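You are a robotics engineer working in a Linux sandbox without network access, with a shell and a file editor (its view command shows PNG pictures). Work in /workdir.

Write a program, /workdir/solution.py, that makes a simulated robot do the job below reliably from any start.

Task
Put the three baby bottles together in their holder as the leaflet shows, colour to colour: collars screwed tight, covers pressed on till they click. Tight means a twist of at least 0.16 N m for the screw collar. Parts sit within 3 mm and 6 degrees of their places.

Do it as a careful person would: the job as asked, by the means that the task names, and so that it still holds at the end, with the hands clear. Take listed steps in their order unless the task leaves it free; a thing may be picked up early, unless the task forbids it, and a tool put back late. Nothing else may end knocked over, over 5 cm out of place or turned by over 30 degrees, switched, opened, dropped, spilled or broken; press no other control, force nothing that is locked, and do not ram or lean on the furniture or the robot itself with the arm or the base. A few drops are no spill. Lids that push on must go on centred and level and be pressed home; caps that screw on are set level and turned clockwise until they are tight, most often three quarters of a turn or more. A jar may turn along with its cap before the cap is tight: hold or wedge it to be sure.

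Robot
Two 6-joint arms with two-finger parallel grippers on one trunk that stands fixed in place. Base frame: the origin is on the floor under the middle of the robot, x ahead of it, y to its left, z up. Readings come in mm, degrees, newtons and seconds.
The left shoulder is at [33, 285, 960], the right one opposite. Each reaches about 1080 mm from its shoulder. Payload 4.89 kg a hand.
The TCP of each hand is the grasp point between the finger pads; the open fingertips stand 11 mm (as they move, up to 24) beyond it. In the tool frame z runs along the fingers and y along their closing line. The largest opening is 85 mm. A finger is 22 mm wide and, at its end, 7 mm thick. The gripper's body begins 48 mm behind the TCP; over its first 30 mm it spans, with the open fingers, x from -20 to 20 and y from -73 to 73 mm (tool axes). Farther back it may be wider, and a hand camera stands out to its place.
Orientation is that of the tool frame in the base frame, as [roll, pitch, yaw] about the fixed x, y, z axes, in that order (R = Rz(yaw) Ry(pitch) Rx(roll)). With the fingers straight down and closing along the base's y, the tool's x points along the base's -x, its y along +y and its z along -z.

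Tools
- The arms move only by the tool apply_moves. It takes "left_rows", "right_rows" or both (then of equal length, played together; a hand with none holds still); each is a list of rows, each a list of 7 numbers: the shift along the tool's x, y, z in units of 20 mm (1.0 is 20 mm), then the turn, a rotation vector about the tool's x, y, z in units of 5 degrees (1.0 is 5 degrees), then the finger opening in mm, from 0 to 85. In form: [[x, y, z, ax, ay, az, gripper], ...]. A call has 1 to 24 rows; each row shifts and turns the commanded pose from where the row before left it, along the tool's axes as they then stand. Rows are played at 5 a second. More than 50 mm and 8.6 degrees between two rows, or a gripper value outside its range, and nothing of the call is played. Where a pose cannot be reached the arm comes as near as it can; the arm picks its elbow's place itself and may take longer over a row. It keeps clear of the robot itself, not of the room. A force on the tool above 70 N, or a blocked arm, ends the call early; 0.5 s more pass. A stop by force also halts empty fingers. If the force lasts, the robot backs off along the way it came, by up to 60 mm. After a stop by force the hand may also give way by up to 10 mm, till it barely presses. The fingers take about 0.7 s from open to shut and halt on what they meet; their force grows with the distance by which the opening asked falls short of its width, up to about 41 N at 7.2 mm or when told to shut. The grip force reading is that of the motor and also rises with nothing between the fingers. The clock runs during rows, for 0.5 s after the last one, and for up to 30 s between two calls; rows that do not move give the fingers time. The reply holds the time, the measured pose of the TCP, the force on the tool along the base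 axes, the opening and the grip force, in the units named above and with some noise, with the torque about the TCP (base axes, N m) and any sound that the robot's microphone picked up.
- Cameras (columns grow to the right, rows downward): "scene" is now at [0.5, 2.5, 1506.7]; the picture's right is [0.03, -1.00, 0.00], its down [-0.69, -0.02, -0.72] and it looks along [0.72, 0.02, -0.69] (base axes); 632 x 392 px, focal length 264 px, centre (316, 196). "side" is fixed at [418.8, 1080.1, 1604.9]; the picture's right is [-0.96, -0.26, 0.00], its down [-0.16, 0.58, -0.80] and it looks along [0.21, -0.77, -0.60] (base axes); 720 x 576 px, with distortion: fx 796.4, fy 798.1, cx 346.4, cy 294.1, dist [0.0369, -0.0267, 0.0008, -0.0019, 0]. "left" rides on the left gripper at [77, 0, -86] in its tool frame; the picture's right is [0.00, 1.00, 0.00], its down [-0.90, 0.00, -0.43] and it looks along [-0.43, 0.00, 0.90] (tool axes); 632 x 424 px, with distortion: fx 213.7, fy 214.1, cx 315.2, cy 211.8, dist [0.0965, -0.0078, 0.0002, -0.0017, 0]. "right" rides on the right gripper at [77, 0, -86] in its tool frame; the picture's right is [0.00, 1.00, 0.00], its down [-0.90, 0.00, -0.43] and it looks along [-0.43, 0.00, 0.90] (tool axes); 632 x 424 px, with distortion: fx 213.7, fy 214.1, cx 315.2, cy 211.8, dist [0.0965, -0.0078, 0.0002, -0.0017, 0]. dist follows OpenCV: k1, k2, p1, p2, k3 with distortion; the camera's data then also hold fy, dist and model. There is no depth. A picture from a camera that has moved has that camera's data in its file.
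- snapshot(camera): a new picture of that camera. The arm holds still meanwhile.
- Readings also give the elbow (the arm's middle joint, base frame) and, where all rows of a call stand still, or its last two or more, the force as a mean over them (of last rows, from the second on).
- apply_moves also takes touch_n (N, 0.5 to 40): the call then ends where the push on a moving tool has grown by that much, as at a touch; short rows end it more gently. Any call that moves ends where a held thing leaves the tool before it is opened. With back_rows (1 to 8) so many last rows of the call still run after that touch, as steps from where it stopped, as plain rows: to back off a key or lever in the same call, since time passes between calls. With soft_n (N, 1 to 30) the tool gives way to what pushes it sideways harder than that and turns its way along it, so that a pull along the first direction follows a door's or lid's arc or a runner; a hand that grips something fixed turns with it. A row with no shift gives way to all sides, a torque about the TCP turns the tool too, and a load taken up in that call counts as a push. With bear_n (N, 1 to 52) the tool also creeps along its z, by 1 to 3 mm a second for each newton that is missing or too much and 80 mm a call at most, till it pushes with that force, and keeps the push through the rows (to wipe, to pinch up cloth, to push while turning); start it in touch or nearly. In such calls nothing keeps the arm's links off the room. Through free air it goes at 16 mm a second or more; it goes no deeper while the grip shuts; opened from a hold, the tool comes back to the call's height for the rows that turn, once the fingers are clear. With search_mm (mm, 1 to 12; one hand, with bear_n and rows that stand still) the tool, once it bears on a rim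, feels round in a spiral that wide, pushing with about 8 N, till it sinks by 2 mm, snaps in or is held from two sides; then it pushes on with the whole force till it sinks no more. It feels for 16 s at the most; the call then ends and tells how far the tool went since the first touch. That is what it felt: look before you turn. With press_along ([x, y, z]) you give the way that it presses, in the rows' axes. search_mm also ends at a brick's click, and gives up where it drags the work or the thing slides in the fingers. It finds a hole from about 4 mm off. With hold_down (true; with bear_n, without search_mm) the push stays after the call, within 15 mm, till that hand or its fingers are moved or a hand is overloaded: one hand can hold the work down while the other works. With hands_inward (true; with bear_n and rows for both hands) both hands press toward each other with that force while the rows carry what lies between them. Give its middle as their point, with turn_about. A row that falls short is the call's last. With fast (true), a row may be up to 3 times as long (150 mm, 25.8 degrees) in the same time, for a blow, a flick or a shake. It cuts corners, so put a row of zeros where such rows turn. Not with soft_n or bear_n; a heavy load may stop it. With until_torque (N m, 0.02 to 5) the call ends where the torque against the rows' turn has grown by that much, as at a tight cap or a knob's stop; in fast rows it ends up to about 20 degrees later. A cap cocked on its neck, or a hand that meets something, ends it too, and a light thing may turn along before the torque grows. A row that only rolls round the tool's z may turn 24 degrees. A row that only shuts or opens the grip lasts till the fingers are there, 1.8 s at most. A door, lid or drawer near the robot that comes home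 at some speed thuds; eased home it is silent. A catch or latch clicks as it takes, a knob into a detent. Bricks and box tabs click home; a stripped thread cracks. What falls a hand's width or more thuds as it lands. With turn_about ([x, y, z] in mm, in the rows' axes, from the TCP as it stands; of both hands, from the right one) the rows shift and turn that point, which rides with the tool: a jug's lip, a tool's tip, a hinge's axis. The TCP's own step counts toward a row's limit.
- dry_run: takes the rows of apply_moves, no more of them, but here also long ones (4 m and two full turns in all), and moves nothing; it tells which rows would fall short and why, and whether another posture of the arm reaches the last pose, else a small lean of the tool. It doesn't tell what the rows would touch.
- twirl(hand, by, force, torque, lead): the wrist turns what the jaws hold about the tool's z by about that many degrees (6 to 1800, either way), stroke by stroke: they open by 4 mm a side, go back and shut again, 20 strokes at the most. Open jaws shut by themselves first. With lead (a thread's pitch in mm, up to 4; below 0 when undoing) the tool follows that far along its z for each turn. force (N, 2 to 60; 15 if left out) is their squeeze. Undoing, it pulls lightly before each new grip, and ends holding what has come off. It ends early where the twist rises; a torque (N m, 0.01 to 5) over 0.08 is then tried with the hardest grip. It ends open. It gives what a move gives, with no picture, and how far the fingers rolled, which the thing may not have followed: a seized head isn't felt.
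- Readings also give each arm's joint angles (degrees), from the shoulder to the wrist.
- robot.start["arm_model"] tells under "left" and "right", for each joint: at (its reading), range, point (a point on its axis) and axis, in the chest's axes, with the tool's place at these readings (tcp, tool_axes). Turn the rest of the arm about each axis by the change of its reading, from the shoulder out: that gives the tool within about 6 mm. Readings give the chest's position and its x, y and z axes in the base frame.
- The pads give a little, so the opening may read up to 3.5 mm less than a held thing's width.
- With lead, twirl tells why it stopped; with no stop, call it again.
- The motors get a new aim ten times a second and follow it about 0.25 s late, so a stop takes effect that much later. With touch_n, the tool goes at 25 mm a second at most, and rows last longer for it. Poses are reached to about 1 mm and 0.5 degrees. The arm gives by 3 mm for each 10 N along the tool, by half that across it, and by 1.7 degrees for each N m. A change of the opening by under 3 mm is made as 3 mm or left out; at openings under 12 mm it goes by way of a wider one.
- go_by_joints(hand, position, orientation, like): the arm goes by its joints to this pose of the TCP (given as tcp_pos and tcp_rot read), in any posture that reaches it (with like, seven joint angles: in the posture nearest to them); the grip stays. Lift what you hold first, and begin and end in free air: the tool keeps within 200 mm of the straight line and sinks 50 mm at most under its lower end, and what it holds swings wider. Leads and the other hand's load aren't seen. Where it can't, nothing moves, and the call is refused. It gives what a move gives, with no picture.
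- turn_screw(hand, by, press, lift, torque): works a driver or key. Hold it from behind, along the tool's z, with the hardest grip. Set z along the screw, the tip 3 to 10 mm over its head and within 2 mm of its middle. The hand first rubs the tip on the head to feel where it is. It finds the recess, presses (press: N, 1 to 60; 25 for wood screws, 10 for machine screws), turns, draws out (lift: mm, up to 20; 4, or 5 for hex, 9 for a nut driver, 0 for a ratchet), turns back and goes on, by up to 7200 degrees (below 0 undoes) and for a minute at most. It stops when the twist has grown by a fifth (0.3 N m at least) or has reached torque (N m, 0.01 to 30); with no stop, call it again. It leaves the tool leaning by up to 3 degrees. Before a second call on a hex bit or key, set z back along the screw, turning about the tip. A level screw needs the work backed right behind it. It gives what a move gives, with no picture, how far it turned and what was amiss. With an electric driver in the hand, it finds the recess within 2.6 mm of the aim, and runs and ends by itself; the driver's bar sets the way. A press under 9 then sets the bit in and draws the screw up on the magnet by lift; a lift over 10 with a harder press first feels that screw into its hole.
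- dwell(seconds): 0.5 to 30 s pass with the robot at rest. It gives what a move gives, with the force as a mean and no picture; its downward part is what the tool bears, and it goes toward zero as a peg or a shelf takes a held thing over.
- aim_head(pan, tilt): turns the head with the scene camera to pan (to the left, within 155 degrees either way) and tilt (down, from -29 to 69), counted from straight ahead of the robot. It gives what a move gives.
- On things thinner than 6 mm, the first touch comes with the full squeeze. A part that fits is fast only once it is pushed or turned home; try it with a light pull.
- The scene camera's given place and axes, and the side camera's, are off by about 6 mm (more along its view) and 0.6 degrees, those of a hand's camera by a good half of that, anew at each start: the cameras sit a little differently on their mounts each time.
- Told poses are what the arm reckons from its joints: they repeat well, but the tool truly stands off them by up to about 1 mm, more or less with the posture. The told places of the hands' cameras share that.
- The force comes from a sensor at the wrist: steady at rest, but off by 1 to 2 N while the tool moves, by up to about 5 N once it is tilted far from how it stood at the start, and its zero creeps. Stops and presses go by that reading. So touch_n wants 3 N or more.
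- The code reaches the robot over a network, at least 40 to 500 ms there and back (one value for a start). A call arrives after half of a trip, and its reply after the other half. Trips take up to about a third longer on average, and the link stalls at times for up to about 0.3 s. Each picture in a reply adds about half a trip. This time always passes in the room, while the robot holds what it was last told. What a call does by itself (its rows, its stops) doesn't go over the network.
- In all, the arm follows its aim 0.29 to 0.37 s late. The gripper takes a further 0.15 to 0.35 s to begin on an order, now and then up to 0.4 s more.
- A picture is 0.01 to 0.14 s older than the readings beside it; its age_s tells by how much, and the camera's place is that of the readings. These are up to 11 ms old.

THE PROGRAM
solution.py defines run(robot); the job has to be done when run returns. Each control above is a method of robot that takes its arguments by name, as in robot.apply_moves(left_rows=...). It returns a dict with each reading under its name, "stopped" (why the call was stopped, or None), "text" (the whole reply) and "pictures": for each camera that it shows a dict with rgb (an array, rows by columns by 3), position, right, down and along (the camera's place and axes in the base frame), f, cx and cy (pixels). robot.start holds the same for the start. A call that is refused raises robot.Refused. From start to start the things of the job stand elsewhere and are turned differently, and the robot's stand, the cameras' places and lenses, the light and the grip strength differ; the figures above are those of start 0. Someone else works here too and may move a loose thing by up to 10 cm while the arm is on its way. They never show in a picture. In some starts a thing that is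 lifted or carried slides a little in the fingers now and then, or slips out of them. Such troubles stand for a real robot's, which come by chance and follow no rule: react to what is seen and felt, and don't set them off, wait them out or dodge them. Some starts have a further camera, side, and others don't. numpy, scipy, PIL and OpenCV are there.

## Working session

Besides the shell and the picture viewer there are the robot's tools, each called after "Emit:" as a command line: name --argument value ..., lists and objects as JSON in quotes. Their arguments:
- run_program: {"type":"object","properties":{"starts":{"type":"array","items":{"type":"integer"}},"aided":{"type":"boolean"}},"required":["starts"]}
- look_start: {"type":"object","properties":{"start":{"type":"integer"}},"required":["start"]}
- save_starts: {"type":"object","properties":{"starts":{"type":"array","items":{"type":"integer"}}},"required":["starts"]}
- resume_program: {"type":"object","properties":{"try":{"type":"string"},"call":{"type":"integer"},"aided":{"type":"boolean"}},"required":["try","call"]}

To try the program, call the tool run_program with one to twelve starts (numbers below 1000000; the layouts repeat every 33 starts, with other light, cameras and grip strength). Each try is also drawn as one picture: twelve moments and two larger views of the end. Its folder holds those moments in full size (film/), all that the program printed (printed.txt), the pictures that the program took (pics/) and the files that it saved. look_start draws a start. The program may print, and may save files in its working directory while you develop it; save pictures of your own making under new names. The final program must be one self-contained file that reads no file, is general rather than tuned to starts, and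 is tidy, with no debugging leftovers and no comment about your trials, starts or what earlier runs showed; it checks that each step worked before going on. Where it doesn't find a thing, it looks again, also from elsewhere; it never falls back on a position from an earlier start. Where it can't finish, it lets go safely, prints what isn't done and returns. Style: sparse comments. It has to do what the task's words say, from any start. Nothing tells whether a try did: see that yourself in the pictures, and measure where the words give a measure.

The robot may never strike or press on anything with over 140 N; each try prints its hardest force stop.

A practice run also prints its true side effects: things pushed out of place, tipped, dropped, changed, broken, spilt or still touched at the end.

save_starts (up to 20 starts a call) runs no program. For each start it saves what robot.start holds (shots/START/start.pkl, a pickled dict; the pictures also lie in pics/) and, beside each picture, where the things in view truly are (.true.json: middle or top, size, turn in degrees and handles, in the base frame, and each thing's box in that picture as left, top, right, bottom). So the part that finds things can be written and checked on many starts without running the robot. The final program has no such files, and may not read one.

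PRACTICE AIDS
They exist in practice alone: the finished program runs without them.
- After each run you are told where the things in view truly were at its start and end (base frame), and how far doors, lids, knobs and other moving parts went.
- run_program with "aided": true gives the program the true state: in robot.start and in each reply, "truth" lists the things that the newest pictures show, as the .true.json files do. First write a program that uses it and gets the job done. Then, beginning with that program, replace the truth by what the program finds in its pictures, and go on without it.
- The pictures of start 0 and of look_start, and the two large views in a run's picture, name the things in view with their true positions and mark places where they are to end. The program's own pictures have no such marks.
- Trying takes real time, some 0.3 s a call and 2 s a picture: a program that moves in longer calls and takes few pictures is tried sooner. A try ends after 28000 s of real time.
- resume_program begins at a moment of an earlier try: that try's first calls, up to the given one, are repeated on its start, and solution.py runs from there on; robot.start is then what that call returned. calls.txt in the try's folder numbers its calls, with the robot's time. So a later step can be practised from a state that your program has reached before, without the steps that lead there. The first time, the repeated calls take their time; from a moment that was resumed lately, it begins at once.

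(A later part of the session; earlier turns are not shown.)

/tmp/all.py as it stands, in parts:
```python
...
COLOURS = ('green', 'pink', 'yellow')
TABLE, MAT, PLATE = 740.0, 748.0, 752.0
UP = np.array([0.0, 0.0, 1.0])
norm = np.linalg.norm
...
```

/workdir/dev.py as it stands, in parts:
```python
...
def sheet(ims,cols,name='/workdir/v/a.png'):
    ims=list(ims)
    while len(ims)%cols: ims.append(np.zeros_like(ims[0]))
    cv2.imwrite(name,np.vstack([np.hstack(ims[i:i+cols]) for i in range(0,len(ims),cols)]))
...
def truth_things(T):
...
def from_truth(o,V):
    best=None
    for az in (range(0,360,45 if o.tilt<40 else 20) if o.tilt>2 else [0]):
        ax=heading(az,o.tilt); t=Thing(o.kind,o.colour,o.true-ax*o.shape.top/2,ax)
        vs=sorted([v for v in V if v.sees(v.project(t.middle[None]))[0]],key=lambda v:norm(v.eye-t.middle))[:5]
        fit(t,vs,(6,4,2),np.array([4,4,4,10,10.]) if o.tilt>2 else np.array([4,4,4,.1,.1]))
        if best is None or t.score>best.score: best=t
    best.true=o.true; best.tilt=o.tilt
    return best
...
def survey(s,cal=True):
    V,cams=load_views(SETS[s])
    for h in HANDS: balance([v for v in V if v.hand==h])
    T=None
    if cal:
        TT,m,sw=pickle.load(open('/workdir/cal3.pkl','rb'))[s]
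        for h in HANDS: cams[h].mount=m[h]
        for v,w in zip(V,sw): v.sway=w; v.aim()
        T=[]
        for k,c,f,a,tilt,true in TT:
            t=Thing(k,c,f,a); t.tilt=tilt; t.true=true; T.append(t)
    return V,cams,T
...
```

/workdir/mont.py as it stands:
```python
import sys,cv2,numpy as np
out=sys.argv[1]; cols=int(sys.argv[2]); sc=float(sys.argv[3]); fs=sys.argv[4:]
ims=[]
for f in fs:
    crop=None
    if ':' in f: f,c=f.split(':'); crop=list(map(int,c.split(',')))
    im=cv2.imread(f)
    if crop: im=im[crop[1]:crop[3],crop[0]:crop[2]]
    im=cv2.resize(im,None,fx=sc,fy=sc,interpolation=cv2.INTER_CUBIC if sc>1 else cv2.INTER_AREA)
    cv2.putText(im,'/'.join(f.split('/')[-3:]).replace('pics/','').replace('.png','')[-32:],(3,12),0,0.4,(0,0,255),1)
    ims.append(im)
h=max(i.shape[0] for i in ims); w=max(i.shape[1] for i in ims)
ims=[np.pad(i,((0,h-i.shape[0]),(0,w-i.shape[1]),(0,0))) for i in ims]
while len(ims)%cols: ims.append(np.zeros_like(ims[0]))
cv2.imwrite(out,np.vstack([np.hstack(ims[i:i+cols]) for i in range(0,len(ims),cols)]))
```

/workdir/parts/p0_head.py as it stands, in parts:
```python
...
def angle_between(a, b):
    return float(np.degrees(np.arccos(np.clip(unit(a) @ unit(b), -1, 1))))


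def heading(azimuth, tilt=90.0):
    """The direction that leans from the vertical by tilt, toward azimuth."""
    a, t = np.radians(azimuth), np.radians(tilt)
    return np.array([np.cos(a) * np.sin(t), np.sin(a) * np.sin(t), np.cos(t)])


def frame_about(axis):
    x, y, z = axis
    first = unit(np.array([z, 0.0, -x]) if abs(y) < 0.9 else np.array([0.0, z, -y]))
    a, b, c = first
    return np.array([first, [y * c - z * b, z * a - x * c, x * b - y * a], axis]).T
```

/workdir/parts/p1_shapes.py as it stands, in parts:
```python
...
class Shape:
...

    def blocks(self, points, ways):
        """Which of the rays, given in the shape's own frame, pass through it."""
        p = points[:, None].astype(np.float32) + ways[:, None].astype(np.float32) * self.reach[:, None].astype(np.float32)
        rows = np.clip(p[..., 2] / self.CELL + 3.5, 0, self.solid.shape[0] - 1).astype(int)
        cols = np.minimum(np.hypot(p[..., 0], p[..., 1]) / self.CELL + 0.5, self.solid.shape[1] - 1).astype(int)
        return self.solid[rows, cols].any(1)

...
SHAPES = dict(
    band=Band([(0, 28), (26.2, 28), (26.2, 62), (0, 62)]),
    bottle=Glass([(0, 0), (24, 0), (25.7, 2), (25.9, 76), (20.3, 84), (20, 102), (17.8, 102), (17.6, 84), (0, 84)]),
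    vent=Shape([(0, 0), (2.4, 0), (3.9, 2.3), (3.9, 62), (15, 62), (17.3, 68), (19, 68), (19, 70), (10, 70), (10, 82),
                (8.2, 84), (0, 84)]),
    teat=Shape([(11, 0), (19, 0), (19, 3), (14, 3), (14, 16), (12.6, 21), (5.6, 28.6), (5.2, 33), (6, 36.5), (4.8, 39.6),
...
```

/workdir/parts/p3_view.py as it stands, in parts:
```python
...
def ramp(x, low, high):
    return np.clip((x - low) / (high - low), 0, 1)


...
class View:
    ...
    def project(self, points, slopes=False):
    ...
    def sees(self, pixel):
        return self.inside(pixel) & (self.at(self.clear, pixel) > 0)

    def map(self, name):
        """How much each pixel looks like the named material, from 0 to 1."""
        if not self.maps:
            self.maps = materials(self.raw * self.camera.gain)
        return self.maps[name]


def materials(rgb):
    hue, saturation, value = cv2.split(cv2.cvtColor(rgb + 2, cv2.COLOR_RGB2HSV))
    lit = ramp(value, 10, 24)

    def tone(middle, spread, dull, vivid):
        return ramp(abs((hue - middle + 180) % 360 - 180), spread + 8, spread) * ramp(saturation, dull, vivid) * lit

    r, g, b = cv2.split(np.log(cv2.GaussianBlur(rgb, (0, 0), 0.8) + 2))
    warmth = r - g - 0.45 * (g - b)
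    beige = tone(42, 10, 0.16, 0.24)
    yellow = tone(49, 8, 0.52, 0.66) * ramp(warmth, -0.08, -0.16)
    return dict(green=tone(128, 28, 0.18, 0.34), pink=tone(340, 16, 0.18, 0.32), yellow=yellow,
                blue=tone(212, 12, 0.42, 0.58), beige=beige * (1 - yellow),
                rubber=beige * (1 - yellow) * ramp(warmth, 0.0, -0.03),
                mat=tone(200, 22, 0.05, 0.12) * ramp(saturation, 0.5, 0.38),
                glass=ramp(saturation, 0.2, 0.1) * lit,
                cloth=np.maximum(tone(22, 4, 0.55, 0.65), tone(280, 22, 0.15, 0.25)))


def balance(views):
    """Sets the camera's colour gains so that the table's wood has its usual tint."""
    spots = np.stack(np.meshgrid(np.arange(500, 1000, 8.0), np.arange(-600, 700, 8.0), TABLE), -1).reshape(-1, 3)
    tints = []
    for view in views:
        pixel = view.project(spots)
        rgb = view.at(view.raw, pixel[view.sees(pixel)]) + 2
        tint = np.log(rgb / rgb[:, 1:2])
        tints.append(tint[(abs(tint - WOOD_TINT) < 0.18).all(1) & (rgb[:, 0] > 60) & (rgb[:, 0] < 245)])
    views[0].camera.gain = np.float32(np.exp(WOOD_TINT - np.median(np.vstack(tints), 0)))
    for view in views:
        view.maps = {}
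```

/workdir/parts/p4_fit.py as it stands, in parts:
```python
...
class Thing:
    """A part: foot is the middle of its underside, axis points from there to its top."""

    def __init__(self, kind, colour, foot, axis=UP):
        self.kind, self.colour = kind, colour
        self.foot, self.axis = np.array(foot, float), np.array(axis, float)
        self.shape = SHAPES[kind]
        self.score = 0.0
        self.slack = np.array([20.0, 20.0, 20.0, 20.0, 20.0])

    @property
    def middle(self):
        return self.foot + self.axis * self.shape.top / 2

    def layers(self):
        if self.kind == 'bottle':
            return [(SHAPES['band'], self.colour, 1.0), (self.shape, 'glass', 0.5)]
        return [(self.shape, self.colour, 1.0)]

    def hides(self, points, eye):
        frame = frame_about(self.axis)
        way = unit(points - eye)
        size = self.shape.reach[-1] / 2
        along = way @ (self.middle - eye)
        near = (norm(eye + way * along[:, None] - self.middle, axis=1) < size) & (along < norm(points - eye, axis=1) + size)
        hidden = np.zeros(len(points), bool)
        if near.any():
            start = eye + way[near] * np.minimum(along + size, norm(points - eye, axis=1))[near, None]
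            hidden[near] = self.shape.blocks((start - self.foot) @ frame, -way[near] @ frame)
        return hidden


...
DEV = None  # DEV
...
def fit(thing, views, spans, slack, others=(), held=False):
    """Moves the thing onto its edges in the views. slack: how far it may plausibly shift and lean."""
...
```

View /workdir/v/a.png

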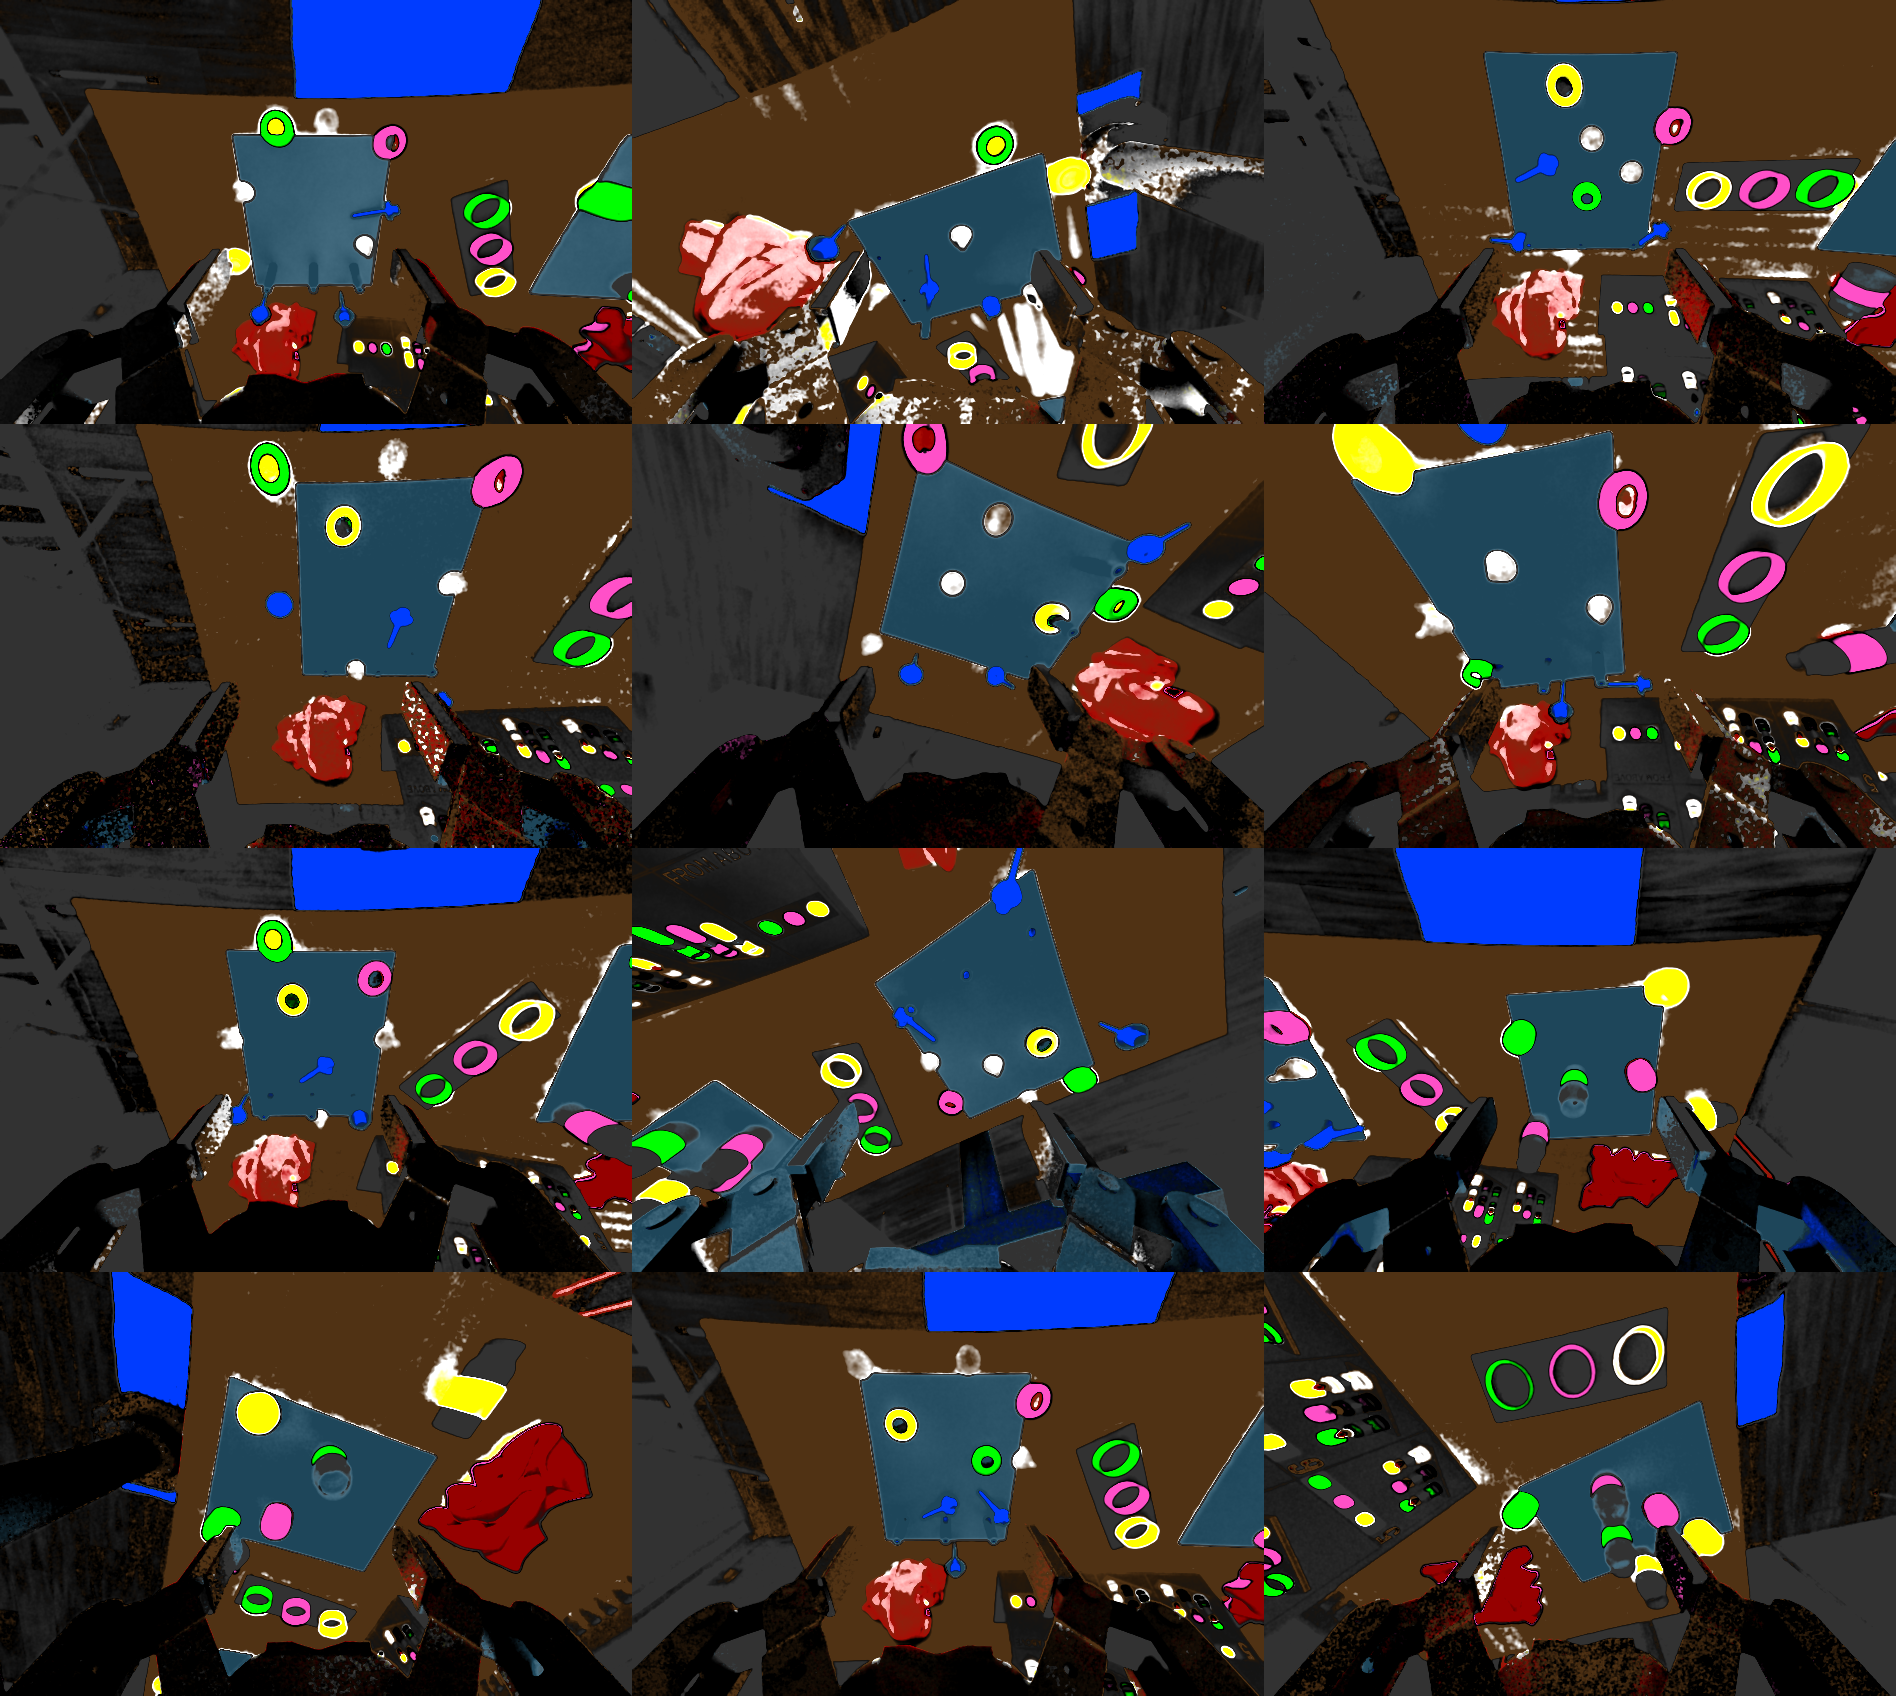

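```bash
cd /workdir && python - <<'E'
s=open('parts/p3_view.py').read()
a=s.index("    beige = tone(42"); b=s.index("def balance")
s=s[:a]+"""    yellow = tone(51, 10, 0.3, 0.42) * ramp(warmth, -0.09, -0.17)
    cloth = np.maximum(tone(20, 6, 0.56, 0.66), tone(280, 22, 0.15, 0.25))
    beige = tone(42, 10, 0.14, 0.22) * (1 - yellow) * (1 - cloth)
    return dict(green=tone(128, 28, 0.16, 0.3), pink=tone(340, 16, 0.16, 0.3), yellow=yellow, cloth=cloth, beige=beige,
                blue=tone(212, 12, 0.4, 0.56), rubber=beige * ramp(warmth, 0.005, -0.03),
                mat=tone(200, 22, 0.05, 0.12) * ramp(saturation, 0.5, 0.38), glass=ramp(saturation, 0.22, 0.12) * lit)


"""+s[b:]
open('parts/p3_view.py','w').write(s)
s=open('parts/p1_shapes.py').read()
s=s.replace("""    def blocks(self, points, ways):""","""    def skin(self, spacing, lift=0.0):
        \"\"\"Points spread over the outer surface, raised off it by lift.\"\"\"
        points = []
        for corner, step, normal in zip(self.corner, self.step, self.normal):
            count = int(np.ceil(norm(step) / spacing)) * (normal[0] > -0.1)
            for k in range(count):
                r, z = corner + step * (k + 0.5) / count + normal * lift
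                around = np.linspace(0, 2 * np.pi, max(int(2 * np.pi * r / spacing), 1), endpoint=False) + k
                points += [(max(r, 0) * np.cos(a), max(r, 0) * np.sin(a), z) for a in around]
        return np.array(points)

    def blocks(self, points, ways):""")
open('parts/p1_shapes.py','w').write(s)
s=open('parts/p4_fit.py').read()
s=s.replace("""        self.slack = np.array([20.0, 20.0, 20.0, 20.0, 20.0])
""","")
s=s.replace("""    def layers(self):""","""    @property
    def tilt(self):
        return angle_between(self.axis, UP)

    @property
    def lowest(self):
        r, z = self.shape.corner.T
        return self.foot[2] + (z * self.axis[2] - r * np.hypot(*self.axis[:2])).min()

    def copy(self):
        return Thing(self.kind, self.colour, self.foot, self.axis)

    def skin(self, spacing, lift=0.0):
        return self.foot + self.shape.skin(spacing, lift) @ frame_about(self.axis).T

    def layers(self):""")
s=s.replace("self.score = 0.0\n","self.score = self.support = 0.0\n",1)
open('parts/p4_fit.py','w').write(s)
E
cat > parts/p5_find.py <<'E'

# ---------------------------------------------------------------- finding things

WORK_AREA = np.array([[410.0, -660.0], [1090.0, 780.0]])
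CELL = 5.0
RESTING_TILTS = dict(ring={0: 1}, bottle={0: 1, 90: 24, 180: 1}, vent={0: 1, 78: 24, 127: 18, 180: 1},
                     teat={0: 1, 20: 6, 112: 12}, collar={0: 1, 20: 6, 90: 6, 180: 1},
                     cover={0: 1, 18: 6, 93: 12, 180: 1})
FREE = np.array([6.0, 6.0, 6.0, 12.0, 12.0])
STANDING = np.array([6.0, 6.0, 0.05, 0.05, 0.05])


def votes(views, names, axes):
    """For each material, how well the views agree that it fills each cell of a grid."""
    cells = np.stack(np.meshgrid(*axes, indexing='ij'), -1).reshape(-1, 3)
    agree, judged = np.zeros((2, len(cells), len(names)), np.float32)
    for view in views:
        pixel = view.project(cells)
        seen = np.flatnonzero(view.sees(pixel))
        trust = np.float32(np.clip(330 / norm(cells[seen] - view.eye, axis=1), 0, 1) ** 2)[:, None]
        ground = view.map('beige') - view.map('rubber') + view.map('mat')
        looks = view.at(np.dstack([view.map(name) for name in names] + [ground]), pixel[seen])
        agree[seen] += trust * looks[:, :-1]
        judged[seen] += trust * np.clip(0.4 + 0.6 * looks[:, :-1] + 0.6 * looks[:, -1:], 0, 1)
    share = agree / (judged + 0.04 * len(views) + 0.1)
    return {name: share[:, k].reshape([len(a) for a in axes]) for k, name in enumerate(names)}


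def nearest_views(views, thing, count=5):
    usable = [v for v in views if v.sees(v.project(thing.middle[None]))[0]]
    return sorted(usable, key=lambda v: norm(v.eye - thing.middle))[:count]


def guesses(kind, colour, share, corner, places):
    """The poses in which the part best covers cells of its colour, with none of that colour around it."""
    shape = SHAPES['band' if kind == 'bottle' else kind]
    anchor = np.array([0, 0, dict(vent=68, teat=14).get(kind, (shape.foot + shape.top) / 2)])
    margin = 16
    padded = np.pad(share, margin)
    strides = np.array(padded.strides) // padded.itemsize
    seeds = np.argwhere(ndimage.uniform_filter(share, (11, 11, 3) if kind in ('ring', 'collar') else 3)
                        > (0.12 if kind in ('ring', 'collar') else 0.35))
    body, halo = shape.skin(10, -2) - anchor, shape.skin(14, 8) - anchor
    found = []
    for tilt, count in RESTING_TILTS[kind].items():
        for azimuth in np.arange(count) * 360 / count:
            axis = heading(azimuth, tilt)
            frame = frame_about(axis)
            lowest = corner[2] + seeds[:, 2] * CELL + Thing(kind, colour, -axis * anchor[2], axis).lowest
            here = seeds[(lowest > TABLE - 5) & (lowest < TABLE + 24)]
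            at = ((here + margin) @ strides)[:, None]
            inner, outer = (padded.ravel()[at + np.round(p @ frame.T / CELL).astype(int) @ strides].mean(1) for p in (body, halo))
            worth = inner - 0.7 * outer
            for _ in range(places if len(here) else 0):
                best = np.argmax(worth)
                if worth[best] > 0.2:
                    found.append((worth[best], corner + here[best] * CELL, axis))
                worth[norm(here - here[best], axis=1) * CELL < 22] = 0
    kept = []
    for worth, spot, axis in sorted(found, key=lambda f: -f[0]):
        rivals = [k for k in kept if norm(k[1] - spot) < 22]
        new_place = not rivals and sum(k[3] for k in kept) < places
        if new_place or 0 < len(rivals) < 4 and worth > 0.75 * rivals[0][0] and all(k[2] @ axis < 0.9 for k in rivals):
            kept.append((worth, spot, axis, new_place))
    return [(worth, Thing(kind, colour, spot - axis * anchor[2], axis)) for worth, spot, axis, _ in kept]


def overlap(a, b):
    if norm(a.middle - b.middle) > 110:
        return False
    cores = [t.foot + np.outer(np.linspace(*dict(vent=(66, 78), bottle=(22, 86), cover=(18, 28)).get(t.kind, (10, 14)), 5), t.axis)
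             for t in (a, b)]
    limit = 0.6 * sum(dict(vent=12, teat=14).get(t.kind, 25) for t in (a, b))
    return norm(cores[0][:, None] - cores[1], axis=2).min() < limit


def find(views, wanted, known=(), area=WORK_AREA):
    """Looks for the wanted (kind, colour) pairs on the table, away from the known things."""
    corner = np.append(area[0], TABLE + 2)
    names = sorted({'rubber' if colour == 'beige' else colour for _, colour in wanted})
    share = votes(views, names, [np.arange(a, b, CELL) for a, b in zip(corner, np.append(area[1], TABLE + 120))])
    candidates = []
    for kind, colour in set(wanted):
        places = wanted.count((kind, colour)) + (7 if kind == 'teat' else 4)
        for worth, thing in guesses(kind, colour, share['rubber' if colour == 'beige' else colour], corner, places):
            if any(overlap(thing, other) for other in known):
                continue
            near = nearest_views(views, thing)
            if fit(thing, near, (7, 4), FREE).score > 0.2:
                fit(thing, near, (4, 2.5), FREE)
                thing.worth = worth
                if TABLE - 7 < thing.lowest < TABLE + 30:
                    candidates.append(thing)
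    things, wanted = [], list(wanted)
    for thing in sorted(candidates, key=lambda t: -t.score):
        if (thing.kind, thing.colour) in wanted and not any(overlap(thing, other) for other in things + list(known)):
            things.append(thing)
            wanted.remove((thing.kind, thing.colour))
    global CANDS; CANDS = candidates  # DEV
    return things

E
cat > t_find.py <<'E'
import dev; from dev import *
W=[(k,c) for k in ('ring','bottle','collar','cover') for c in COLOURS]+[('vent','blue'),('teat','beige')]*3
cal=int(sys.argv[1])
for s in map(int,sys.argv[2:]):
    V,cams,_=survey(s,cal)
    TR=truth_things(max((v.pic['truth'] for v in V),key=len))
    t0=time.time(); F=find(V,W); line=f'{s} {time.time()-t0:.1f}s n={len(F)}'
    def good(t,o): return t.kind==o.kind and norm(t.middle-o.true)<9 and abs(t.tilt-o.tilt)<14
    for kind in ('ring','bottle','vent','teat','collar','cover'):
        tr=[max([t.score for t in dev.CANDS if good(t,o)],default=0) for o in TR if o.kind==kind]
        fa=[t for t in dev.CANDS if t.kind==kind and not any(good(t,o) for o in TR)]
        far=[t for t in fa if not any(overlap(t,f) for f in F if any(good(f,o) for o in TR))]
        line+=f' | {kind} {min(tr):.2f}/{max([t.score for t in fa],default=0):.2f}/{max([t.score for t in far],default=0):.2f}'
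    print(line)
    for t in F:
        if not any(good(t,o) for o in TR): print('   BAD',t.kind,t.colour,t.middle,'%.0f %.2f %.2f'%(t.tilt,t.score,t.worth),[(o.kind,o.true,o.tilt) for o in TR if norm(o.true-t.middle)<50])
E
(python t_find.py 0 0 1 2 4 5 6 > /tmp/a.txt &  python t_find.py 0 7 8 9 10 11 12 13 > /tmp/b.txt; wait); cat /tmp/a.txt /tmp/b.txt
```

```text
Traceback (most recent call last):
  File "/workdir/t_find.py", line 6, in <module>
    TR=truth_things(max((v.pic['truth'] for v in V),key=len))
  File "/workdir/dev.py", line 44, in truth_things
    p=c+heading(t["yaw"])*86*(k-1); o=Thing('ring',col,[p[0],p[1],752]); o.tilt=0; o.true=o.middle; out.append(o)
                                                                         ^^^^^^
AttributeError: property 'tilt' of 'Thing' object has no setter
Traceback (most recent call last):
  File "/workdir/t_find.py", line 6, in <module>
    TR=truth_things(max((v.pic['truth'] for v in V),key=len))
  File "/workdir/dev.py", line 44, in truth_things
    p=c+heading(t["yaw"])*86*(k-1); o=Thing('ring',col,[p[0],p[1],752]); o.tilt=0; o.true=o.middle; out.append(o)
                                                                         ^^^^^^
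AttributeError: property 'tilt' of 'Thing' object has no setter
```

```bash
cd /workdir && sed -i 's/o\.tilt/o.ttilt/g; s/t\.tilt=tilt/t.ttilt=tilt/g; s/best\.tilt/best.ttilt/g' dev.py && sed -i 's/o\.tilt/o.ttilt/g' t_find.py && export OMP_NUM_THREADS=1 OPENBLAS_NUM_THREADS=1 && (python t_find.py 0 0 1 2 4 5 6 > /tmp/a.txt &  python t_find.py 0 7 8 9 10 11 12 13 > /tmp/b.txt; wait); cat /tmp/a.txt /tmp/b.txt
```

```text
0 10.1s n=16 | ring 0.52/0.23/0.00 | bottle 0.00/0.33/0.33 | vent 0.00/0.22/0.00 | teat 0.00/0.61/0.61 | collar 0.41/0.40/0.22 | cover 0.61/0.46/0.00
   BAD teat beige [ 696.28 -395.75  764.33] 19 0.61 0.46 [('teat', array([ 700., -395.,  768.]), 0)]
   BAD teat beige [ 804.14 -178.79  771.71] 16 0.51 0.31 [('teat', array([ 811., -168.,  768.]), 0)]
   BAD teat beige [ 574.14 -249.08  750.61] 104 0.47 0.44 [('teat', array([ 585., -248.,  760.]), 0)]
   BAD bottle yellow [868.96 417.26 785.37] 1 0.33 0.24 [('bottle', array([867., 418., 799.]), 0)]
1 8.6s n=15 | ring 0.40/0.23/0.00 | bottle 0.00/0.00/0.00 | vent 0.56/0.28/0.00 | teat 0.00/0.78/0.78 | collar 0.55/0.46/0.00 | cover 0.46/0.44/0.00
   BAD teat beige [ 658.9  -265.31  764.25] 16 0.78 0.55 [('teat', array([ 658., -262.,  768.]), 0)]
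   BAD teat beige [ 569.71 -103.08  764.64] 23 0.72 0.33 [('teat', array([569., -99., 768.]), 0)]
   BAD teat beige [ 854.03 -189.6   754.14] 112 0.46 0.51 [('teat', array([ 854., -192.,  760.]), 0)]
2 9.8s n=16 | ring 0.40/0.34/0.00 | bottle 0.00/0.25/0.00 | vent 0.00/0.35/0.35 | teat 0.00/0.58/0.58 | collar 0.00/0.47/0.37 | cover 0.36/0.39/0.29
   BAD teat beige [ 609.83 -318.12  781.51] 10 0.58 0.27 [('teat', array([ 609., -313.,  768.]), 0)]
   BAD teat beige [1072.46  220.8   762.17] 107 0.46 0.22 []
   BAD collar green [ 843.94 -386.35  759.  ] 1 0.37 0.47 [('collar', array([ 842., -383.,  750.]), 0)]
   BAD vent blue [ 824.1  -242.29  768.14] 82 0.35 0.42 [('vent', array([ 829., -237.,  761.]), 77)]
   BAD vent blue [ 859.92 -218.81  765.91] 121 0.23 0.41 [('vent', array([ 829., -237.,  761.]), 77)]
4 8.2s n=15 | ring 0.57/0.25/0.00 | bottle 0.00/0.00/0.00 | vent 0.51/0.26/0.00 | teat 0.00/0.59/0.59 | collar 0.39/0.39/0.00 | cover 0.58/0.41/0.00
   BAD teat beige [ 840.56 -291.32  774.22] 11 0.59 0.33 [('teat', array([ 848., -290.,  764.]), 13)]
   BAD teat beige [ 690.01 -165.08  772.35] 23 0.56 0.29 [('teat', array([ 702., -160.,  768.]), 0)]
   BAD teat beige [ 564.27 -256.42  777.43] 21 0.50 0.32 [('teat', array([ 568., -266.,  768.]), 0)]
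5 9.1s n=16 | ring 0.42/0.38/0.00 | bottle 0.00/0.22/0.00 | vent 0.38/0.25/0.00 | teat 0.00/0.64/0.64 | collar 0.54/0.50/0.00 | cover 0.65/0.49/0.00
   BAD teat beige [ 611.27 -254.65  760.37] 20 0.64 0.57 [('teat', array([ 611., -253.,  768.]), 0)]
   BAD teat beige [ 848.29 -287.17  752.88] 109 0.46 0.48 [('teat', array([ 844., -290.,  760.]), 0)]
6 8.4s n=15 | ring 0.32/0.41/0.41 | bottle 0.00/0.00/0.00 | vent 0.43/0.24/0.00 | teat 0.00/0.61/0.61 | collar 0.52/0.44/0.24 | cover 0.53/0.45/0.34
   BAD teat beige [ 800.73 -190.48  775.67] 21 0.61 0.45 [('teat', array([ 806., -193.,  768.]), 0)]
   BAD teat beige [638.71 -58.09 779.85] 11 0.55 0.31 [('teat', array([641., -54., 768.]), 0)]
   BAD teat beige [ 485.96 -172.66  777.61] 10 0.51 0.31 [('teat', array([ 481., -171.,  760.]), 0)]
   BAD ring green [759.22 171.99 755.29] 2 0.41 0.34 [('ring', array([751.94, 169.55, 761.  ]), 0)]
7 10.0s n=16 | ring 0.41/0.26/0.00 | bottle 0.00/0.37/0.37 | vent 0.00/0.00/0.00 | teat 0.00/0.61/0.61 | collar 0.41/0.41/0.33 | cover 0.00/0.65/0.65
   BAD cover pink [655.25 422.8  778.62] 1 0.65 0.59 [('cover', array([652., 427., 771.]), 0)]
   BAD teat beige [ 864.43 -187.62  748.41] 122 0.61 0.56 [('teat', array([ 853., -182.,  768.]), 0)]
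   BAD teat beige [ 580.33 -203.89  751.99] 109 0.53 0.38 [('teat', array([ 583., -202.,  760.]), 0)]
   BAD teat beige [ 848.37 -179.61  778.8 ] 3 0.48 0.39 [('teat', array([ 853., -182.,  768.]), 0)]
   BAD bottle pink [966.48 205.2  777.65] 94 0.37 0.28 [('bottle', array([979., 199., 766.]), 90)]
   BAD bottle green [878.84 481.63 795.36] 177 0.29 0.29 [('bottle', array([882., 488., 799.]), 0)]
8 9.7s n=14 | ring 0.35/0.21/0.00 | bottle 0.00/0.00/0.00 | vent 0.00/0.21/0.21 | teat 0.00/0.55/0.55 | collar 0.00/0.29/0.26 | cover 0.50/0.39/0.21
   BAD teat beige [1038.52  223.    764.04] 111 0.55 0.29 []
   BAD teat beige [1059.    224.19  753.3 ] 106 0.45 0.27 []
   BAD teat beige [1016.2   225.24  785.75] 27 0.37 0.23 []
   BAD collar yellow [ 855.78 -174.16  758.8 ] 87 0.26 0.29 [('collar', array([ 866., -172.,  758.]), 0)]
   BAD vent blue [ 840.27 -278.86  747.64] 77 0.21 0.48 [('vent', array([ 849., -313.,  757.]), 70)]
9 9.3s n=16 | ring 0.49/0.35/0.00 | bottle 0.00/0.38/0.00 | vent 0.52/0.22/0.21 | teat 0.00/0.58/0.58 | collar 0.52/0.44/0.00 | cover 0.44/0.38/0.00
   BAD teat beige [ 603.74 -234.27  778.23] 5 0.58 0.31 [('teat', array([ 603., -238.,  768.]), 0)]
   BAD teat beige [ 675.49 -357.61  755.49] 113 0.55 0.43 [('teat', array([ 669., -362.,  765.]), 19)]
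   BAD teat beige [ 675.14 -122.28  782.68] 12 0.55 0.35 [('teat', array([ 681., -121.,  768.]), 0)]
10 8.8s n=15 | ring 0.23/0.41/0.41 | bottle 0.00/0.00/0.00 | vent 0.00/0.22/0.22 | teat 0.00/0.55/0.55 | collar 0.38/0.32/0.30 | cover 0.43/0.36/0.30
   BAD teat beige [ 866.37 -261.96  786.91] 30 0.55 0.34 [('teat', array([ 874., -253.,  768.]), 0)]
   BAD teat beige [ 886.28 -258.97  748.3 ] 115 0.48 0.46 [('teat', array([ 874., -253.,  768.]), 0)]
   BAD teat beige [ 703.59 -413.09  752.32] 115 0.48 0.46 [('teat', array([ 697., -418.,  764.]), 14)]
   BAD ring pink [730.    11.01 757.98] 1 0.41 0.49 [('ring', array([728.,  20., 761.]), 0)]
   BAD vent blue [ 722.57 -231.92  756.55] 79 0.22 0.47 [('vent', array([ 759., -264.,  761.]), 77)]
11 8.8s n=17 | ring 0.38/0.22/0.00 | bottle 0.00/0.00/0.00 | vent 0.30/0.27/0.00 | teat 0.00/0.57/0.57 | collar 0.48/0.40/0.00 | cover 0.57/0.48/0.00
   BAD teat beige [ 663.16 -195.33  775.01] 15 0.57 0.26 [('teat', array([ 666., -192.,  768.]), 0)]
   BAD teat beige [ 594.51 -289.23  779.69] 2 0.56 0.31 [('teat', array([ 601., -292.,  768.]), 0)]
   BAD teat beige [ 491.48 -320.51  784.69] 17 0.46 0.30 [('teat', array([ 493., -320.,  765.]), 19)]
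12 8.8s n=17 | ring 0.49/0.25/0.00 | bottle 0.00/0.43/0.00 | vent 0.66/0.27/0.00 | teat 0.00/0.86/0.86 | collar 0.54/0.56/0.28 | cover 0.60/0.55/0.29
   BAD teat beige [ 804.76 -279.01  767.56] 16 0.86 0.52 [('teat', array([ 810., -283.,  768.]), 0)]
   BAD teat beige [ 684.62 -124.18  764.45] 15 0.83 0.54 [('teat', array([ 682., -126.,  768.]), 0)]
13 7.8s n=15 | ring 0.41/0.25/0.00 | bottle 0.00/0.00/0.00 | vent 0.00/0.25/0.00 | teat 0.00/0.59/0.59 | collar 0.47/0.45/0.00 | cover 0.47/0.41/0.00
   BAD teat beige [ 680.58 -136.79  776.34] 16 0.59 0.29 [('teat', array([ 689., -128.,  765.]), 19)]
   BAD teat beige [ 699.63 -136.52  747.08] 115 0.48 0.47 [('teat', array([ 689., -128.,  765.]), 19)]
   BAD teat beige [ 542.03 -387.74  776.14] 14 0.48 0.23 [('teat', array([ 541., -397.,  764.]), 16)]
```

```bash
cd /workdir && python - <<'E'
import dev; from dev import *
# plan maps and leaflet side views
ims=[]
for s in (2,5,7,9):
    V,cams,T=survey(s)
    xs=np.arange(400,1250,4.);ys=np.arange(-700,800,4.)
    sh=votes(V,['mat','glass','beige'],[xs,ys,[744.]])
    im=np.uint8(np.dstack([sh['mat'][...,0],sh['glass'][...,0],sh['beige'][...,0]])*255)[::-1,::-1]
    c=votes(V,['cloth'],[xs,ys,np.arange(742,900,6.)])['cloth']>.5
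    hm=(c*np.arange(742,900,6.)).max(2); print(s,hm[:,ys>0].max(),hm[:,ys<0].max())
    ims+= [cv2.resize(im,None,fx=1.2,fy=1.2),cv2.resize(cv2.applyColorMap(np.uint8(np.clip((hm-740)*1.6,0,255))[::-1,::-1],2),None,fx=1.2,fy=1.2)]
sheet(ims,4)
E
python mont.py v/b.png 3 1.6 shots/0/pics/000_side.png:0,100,420,400 shots/1/pics/000_side.png:0,100,420,400 shots/2/pics/000_side.png:0,100,420,400
```

```text
2 898.0 898.0
5 898.0 898.0
7 898.0 898.0
9 898.0 898.0
```

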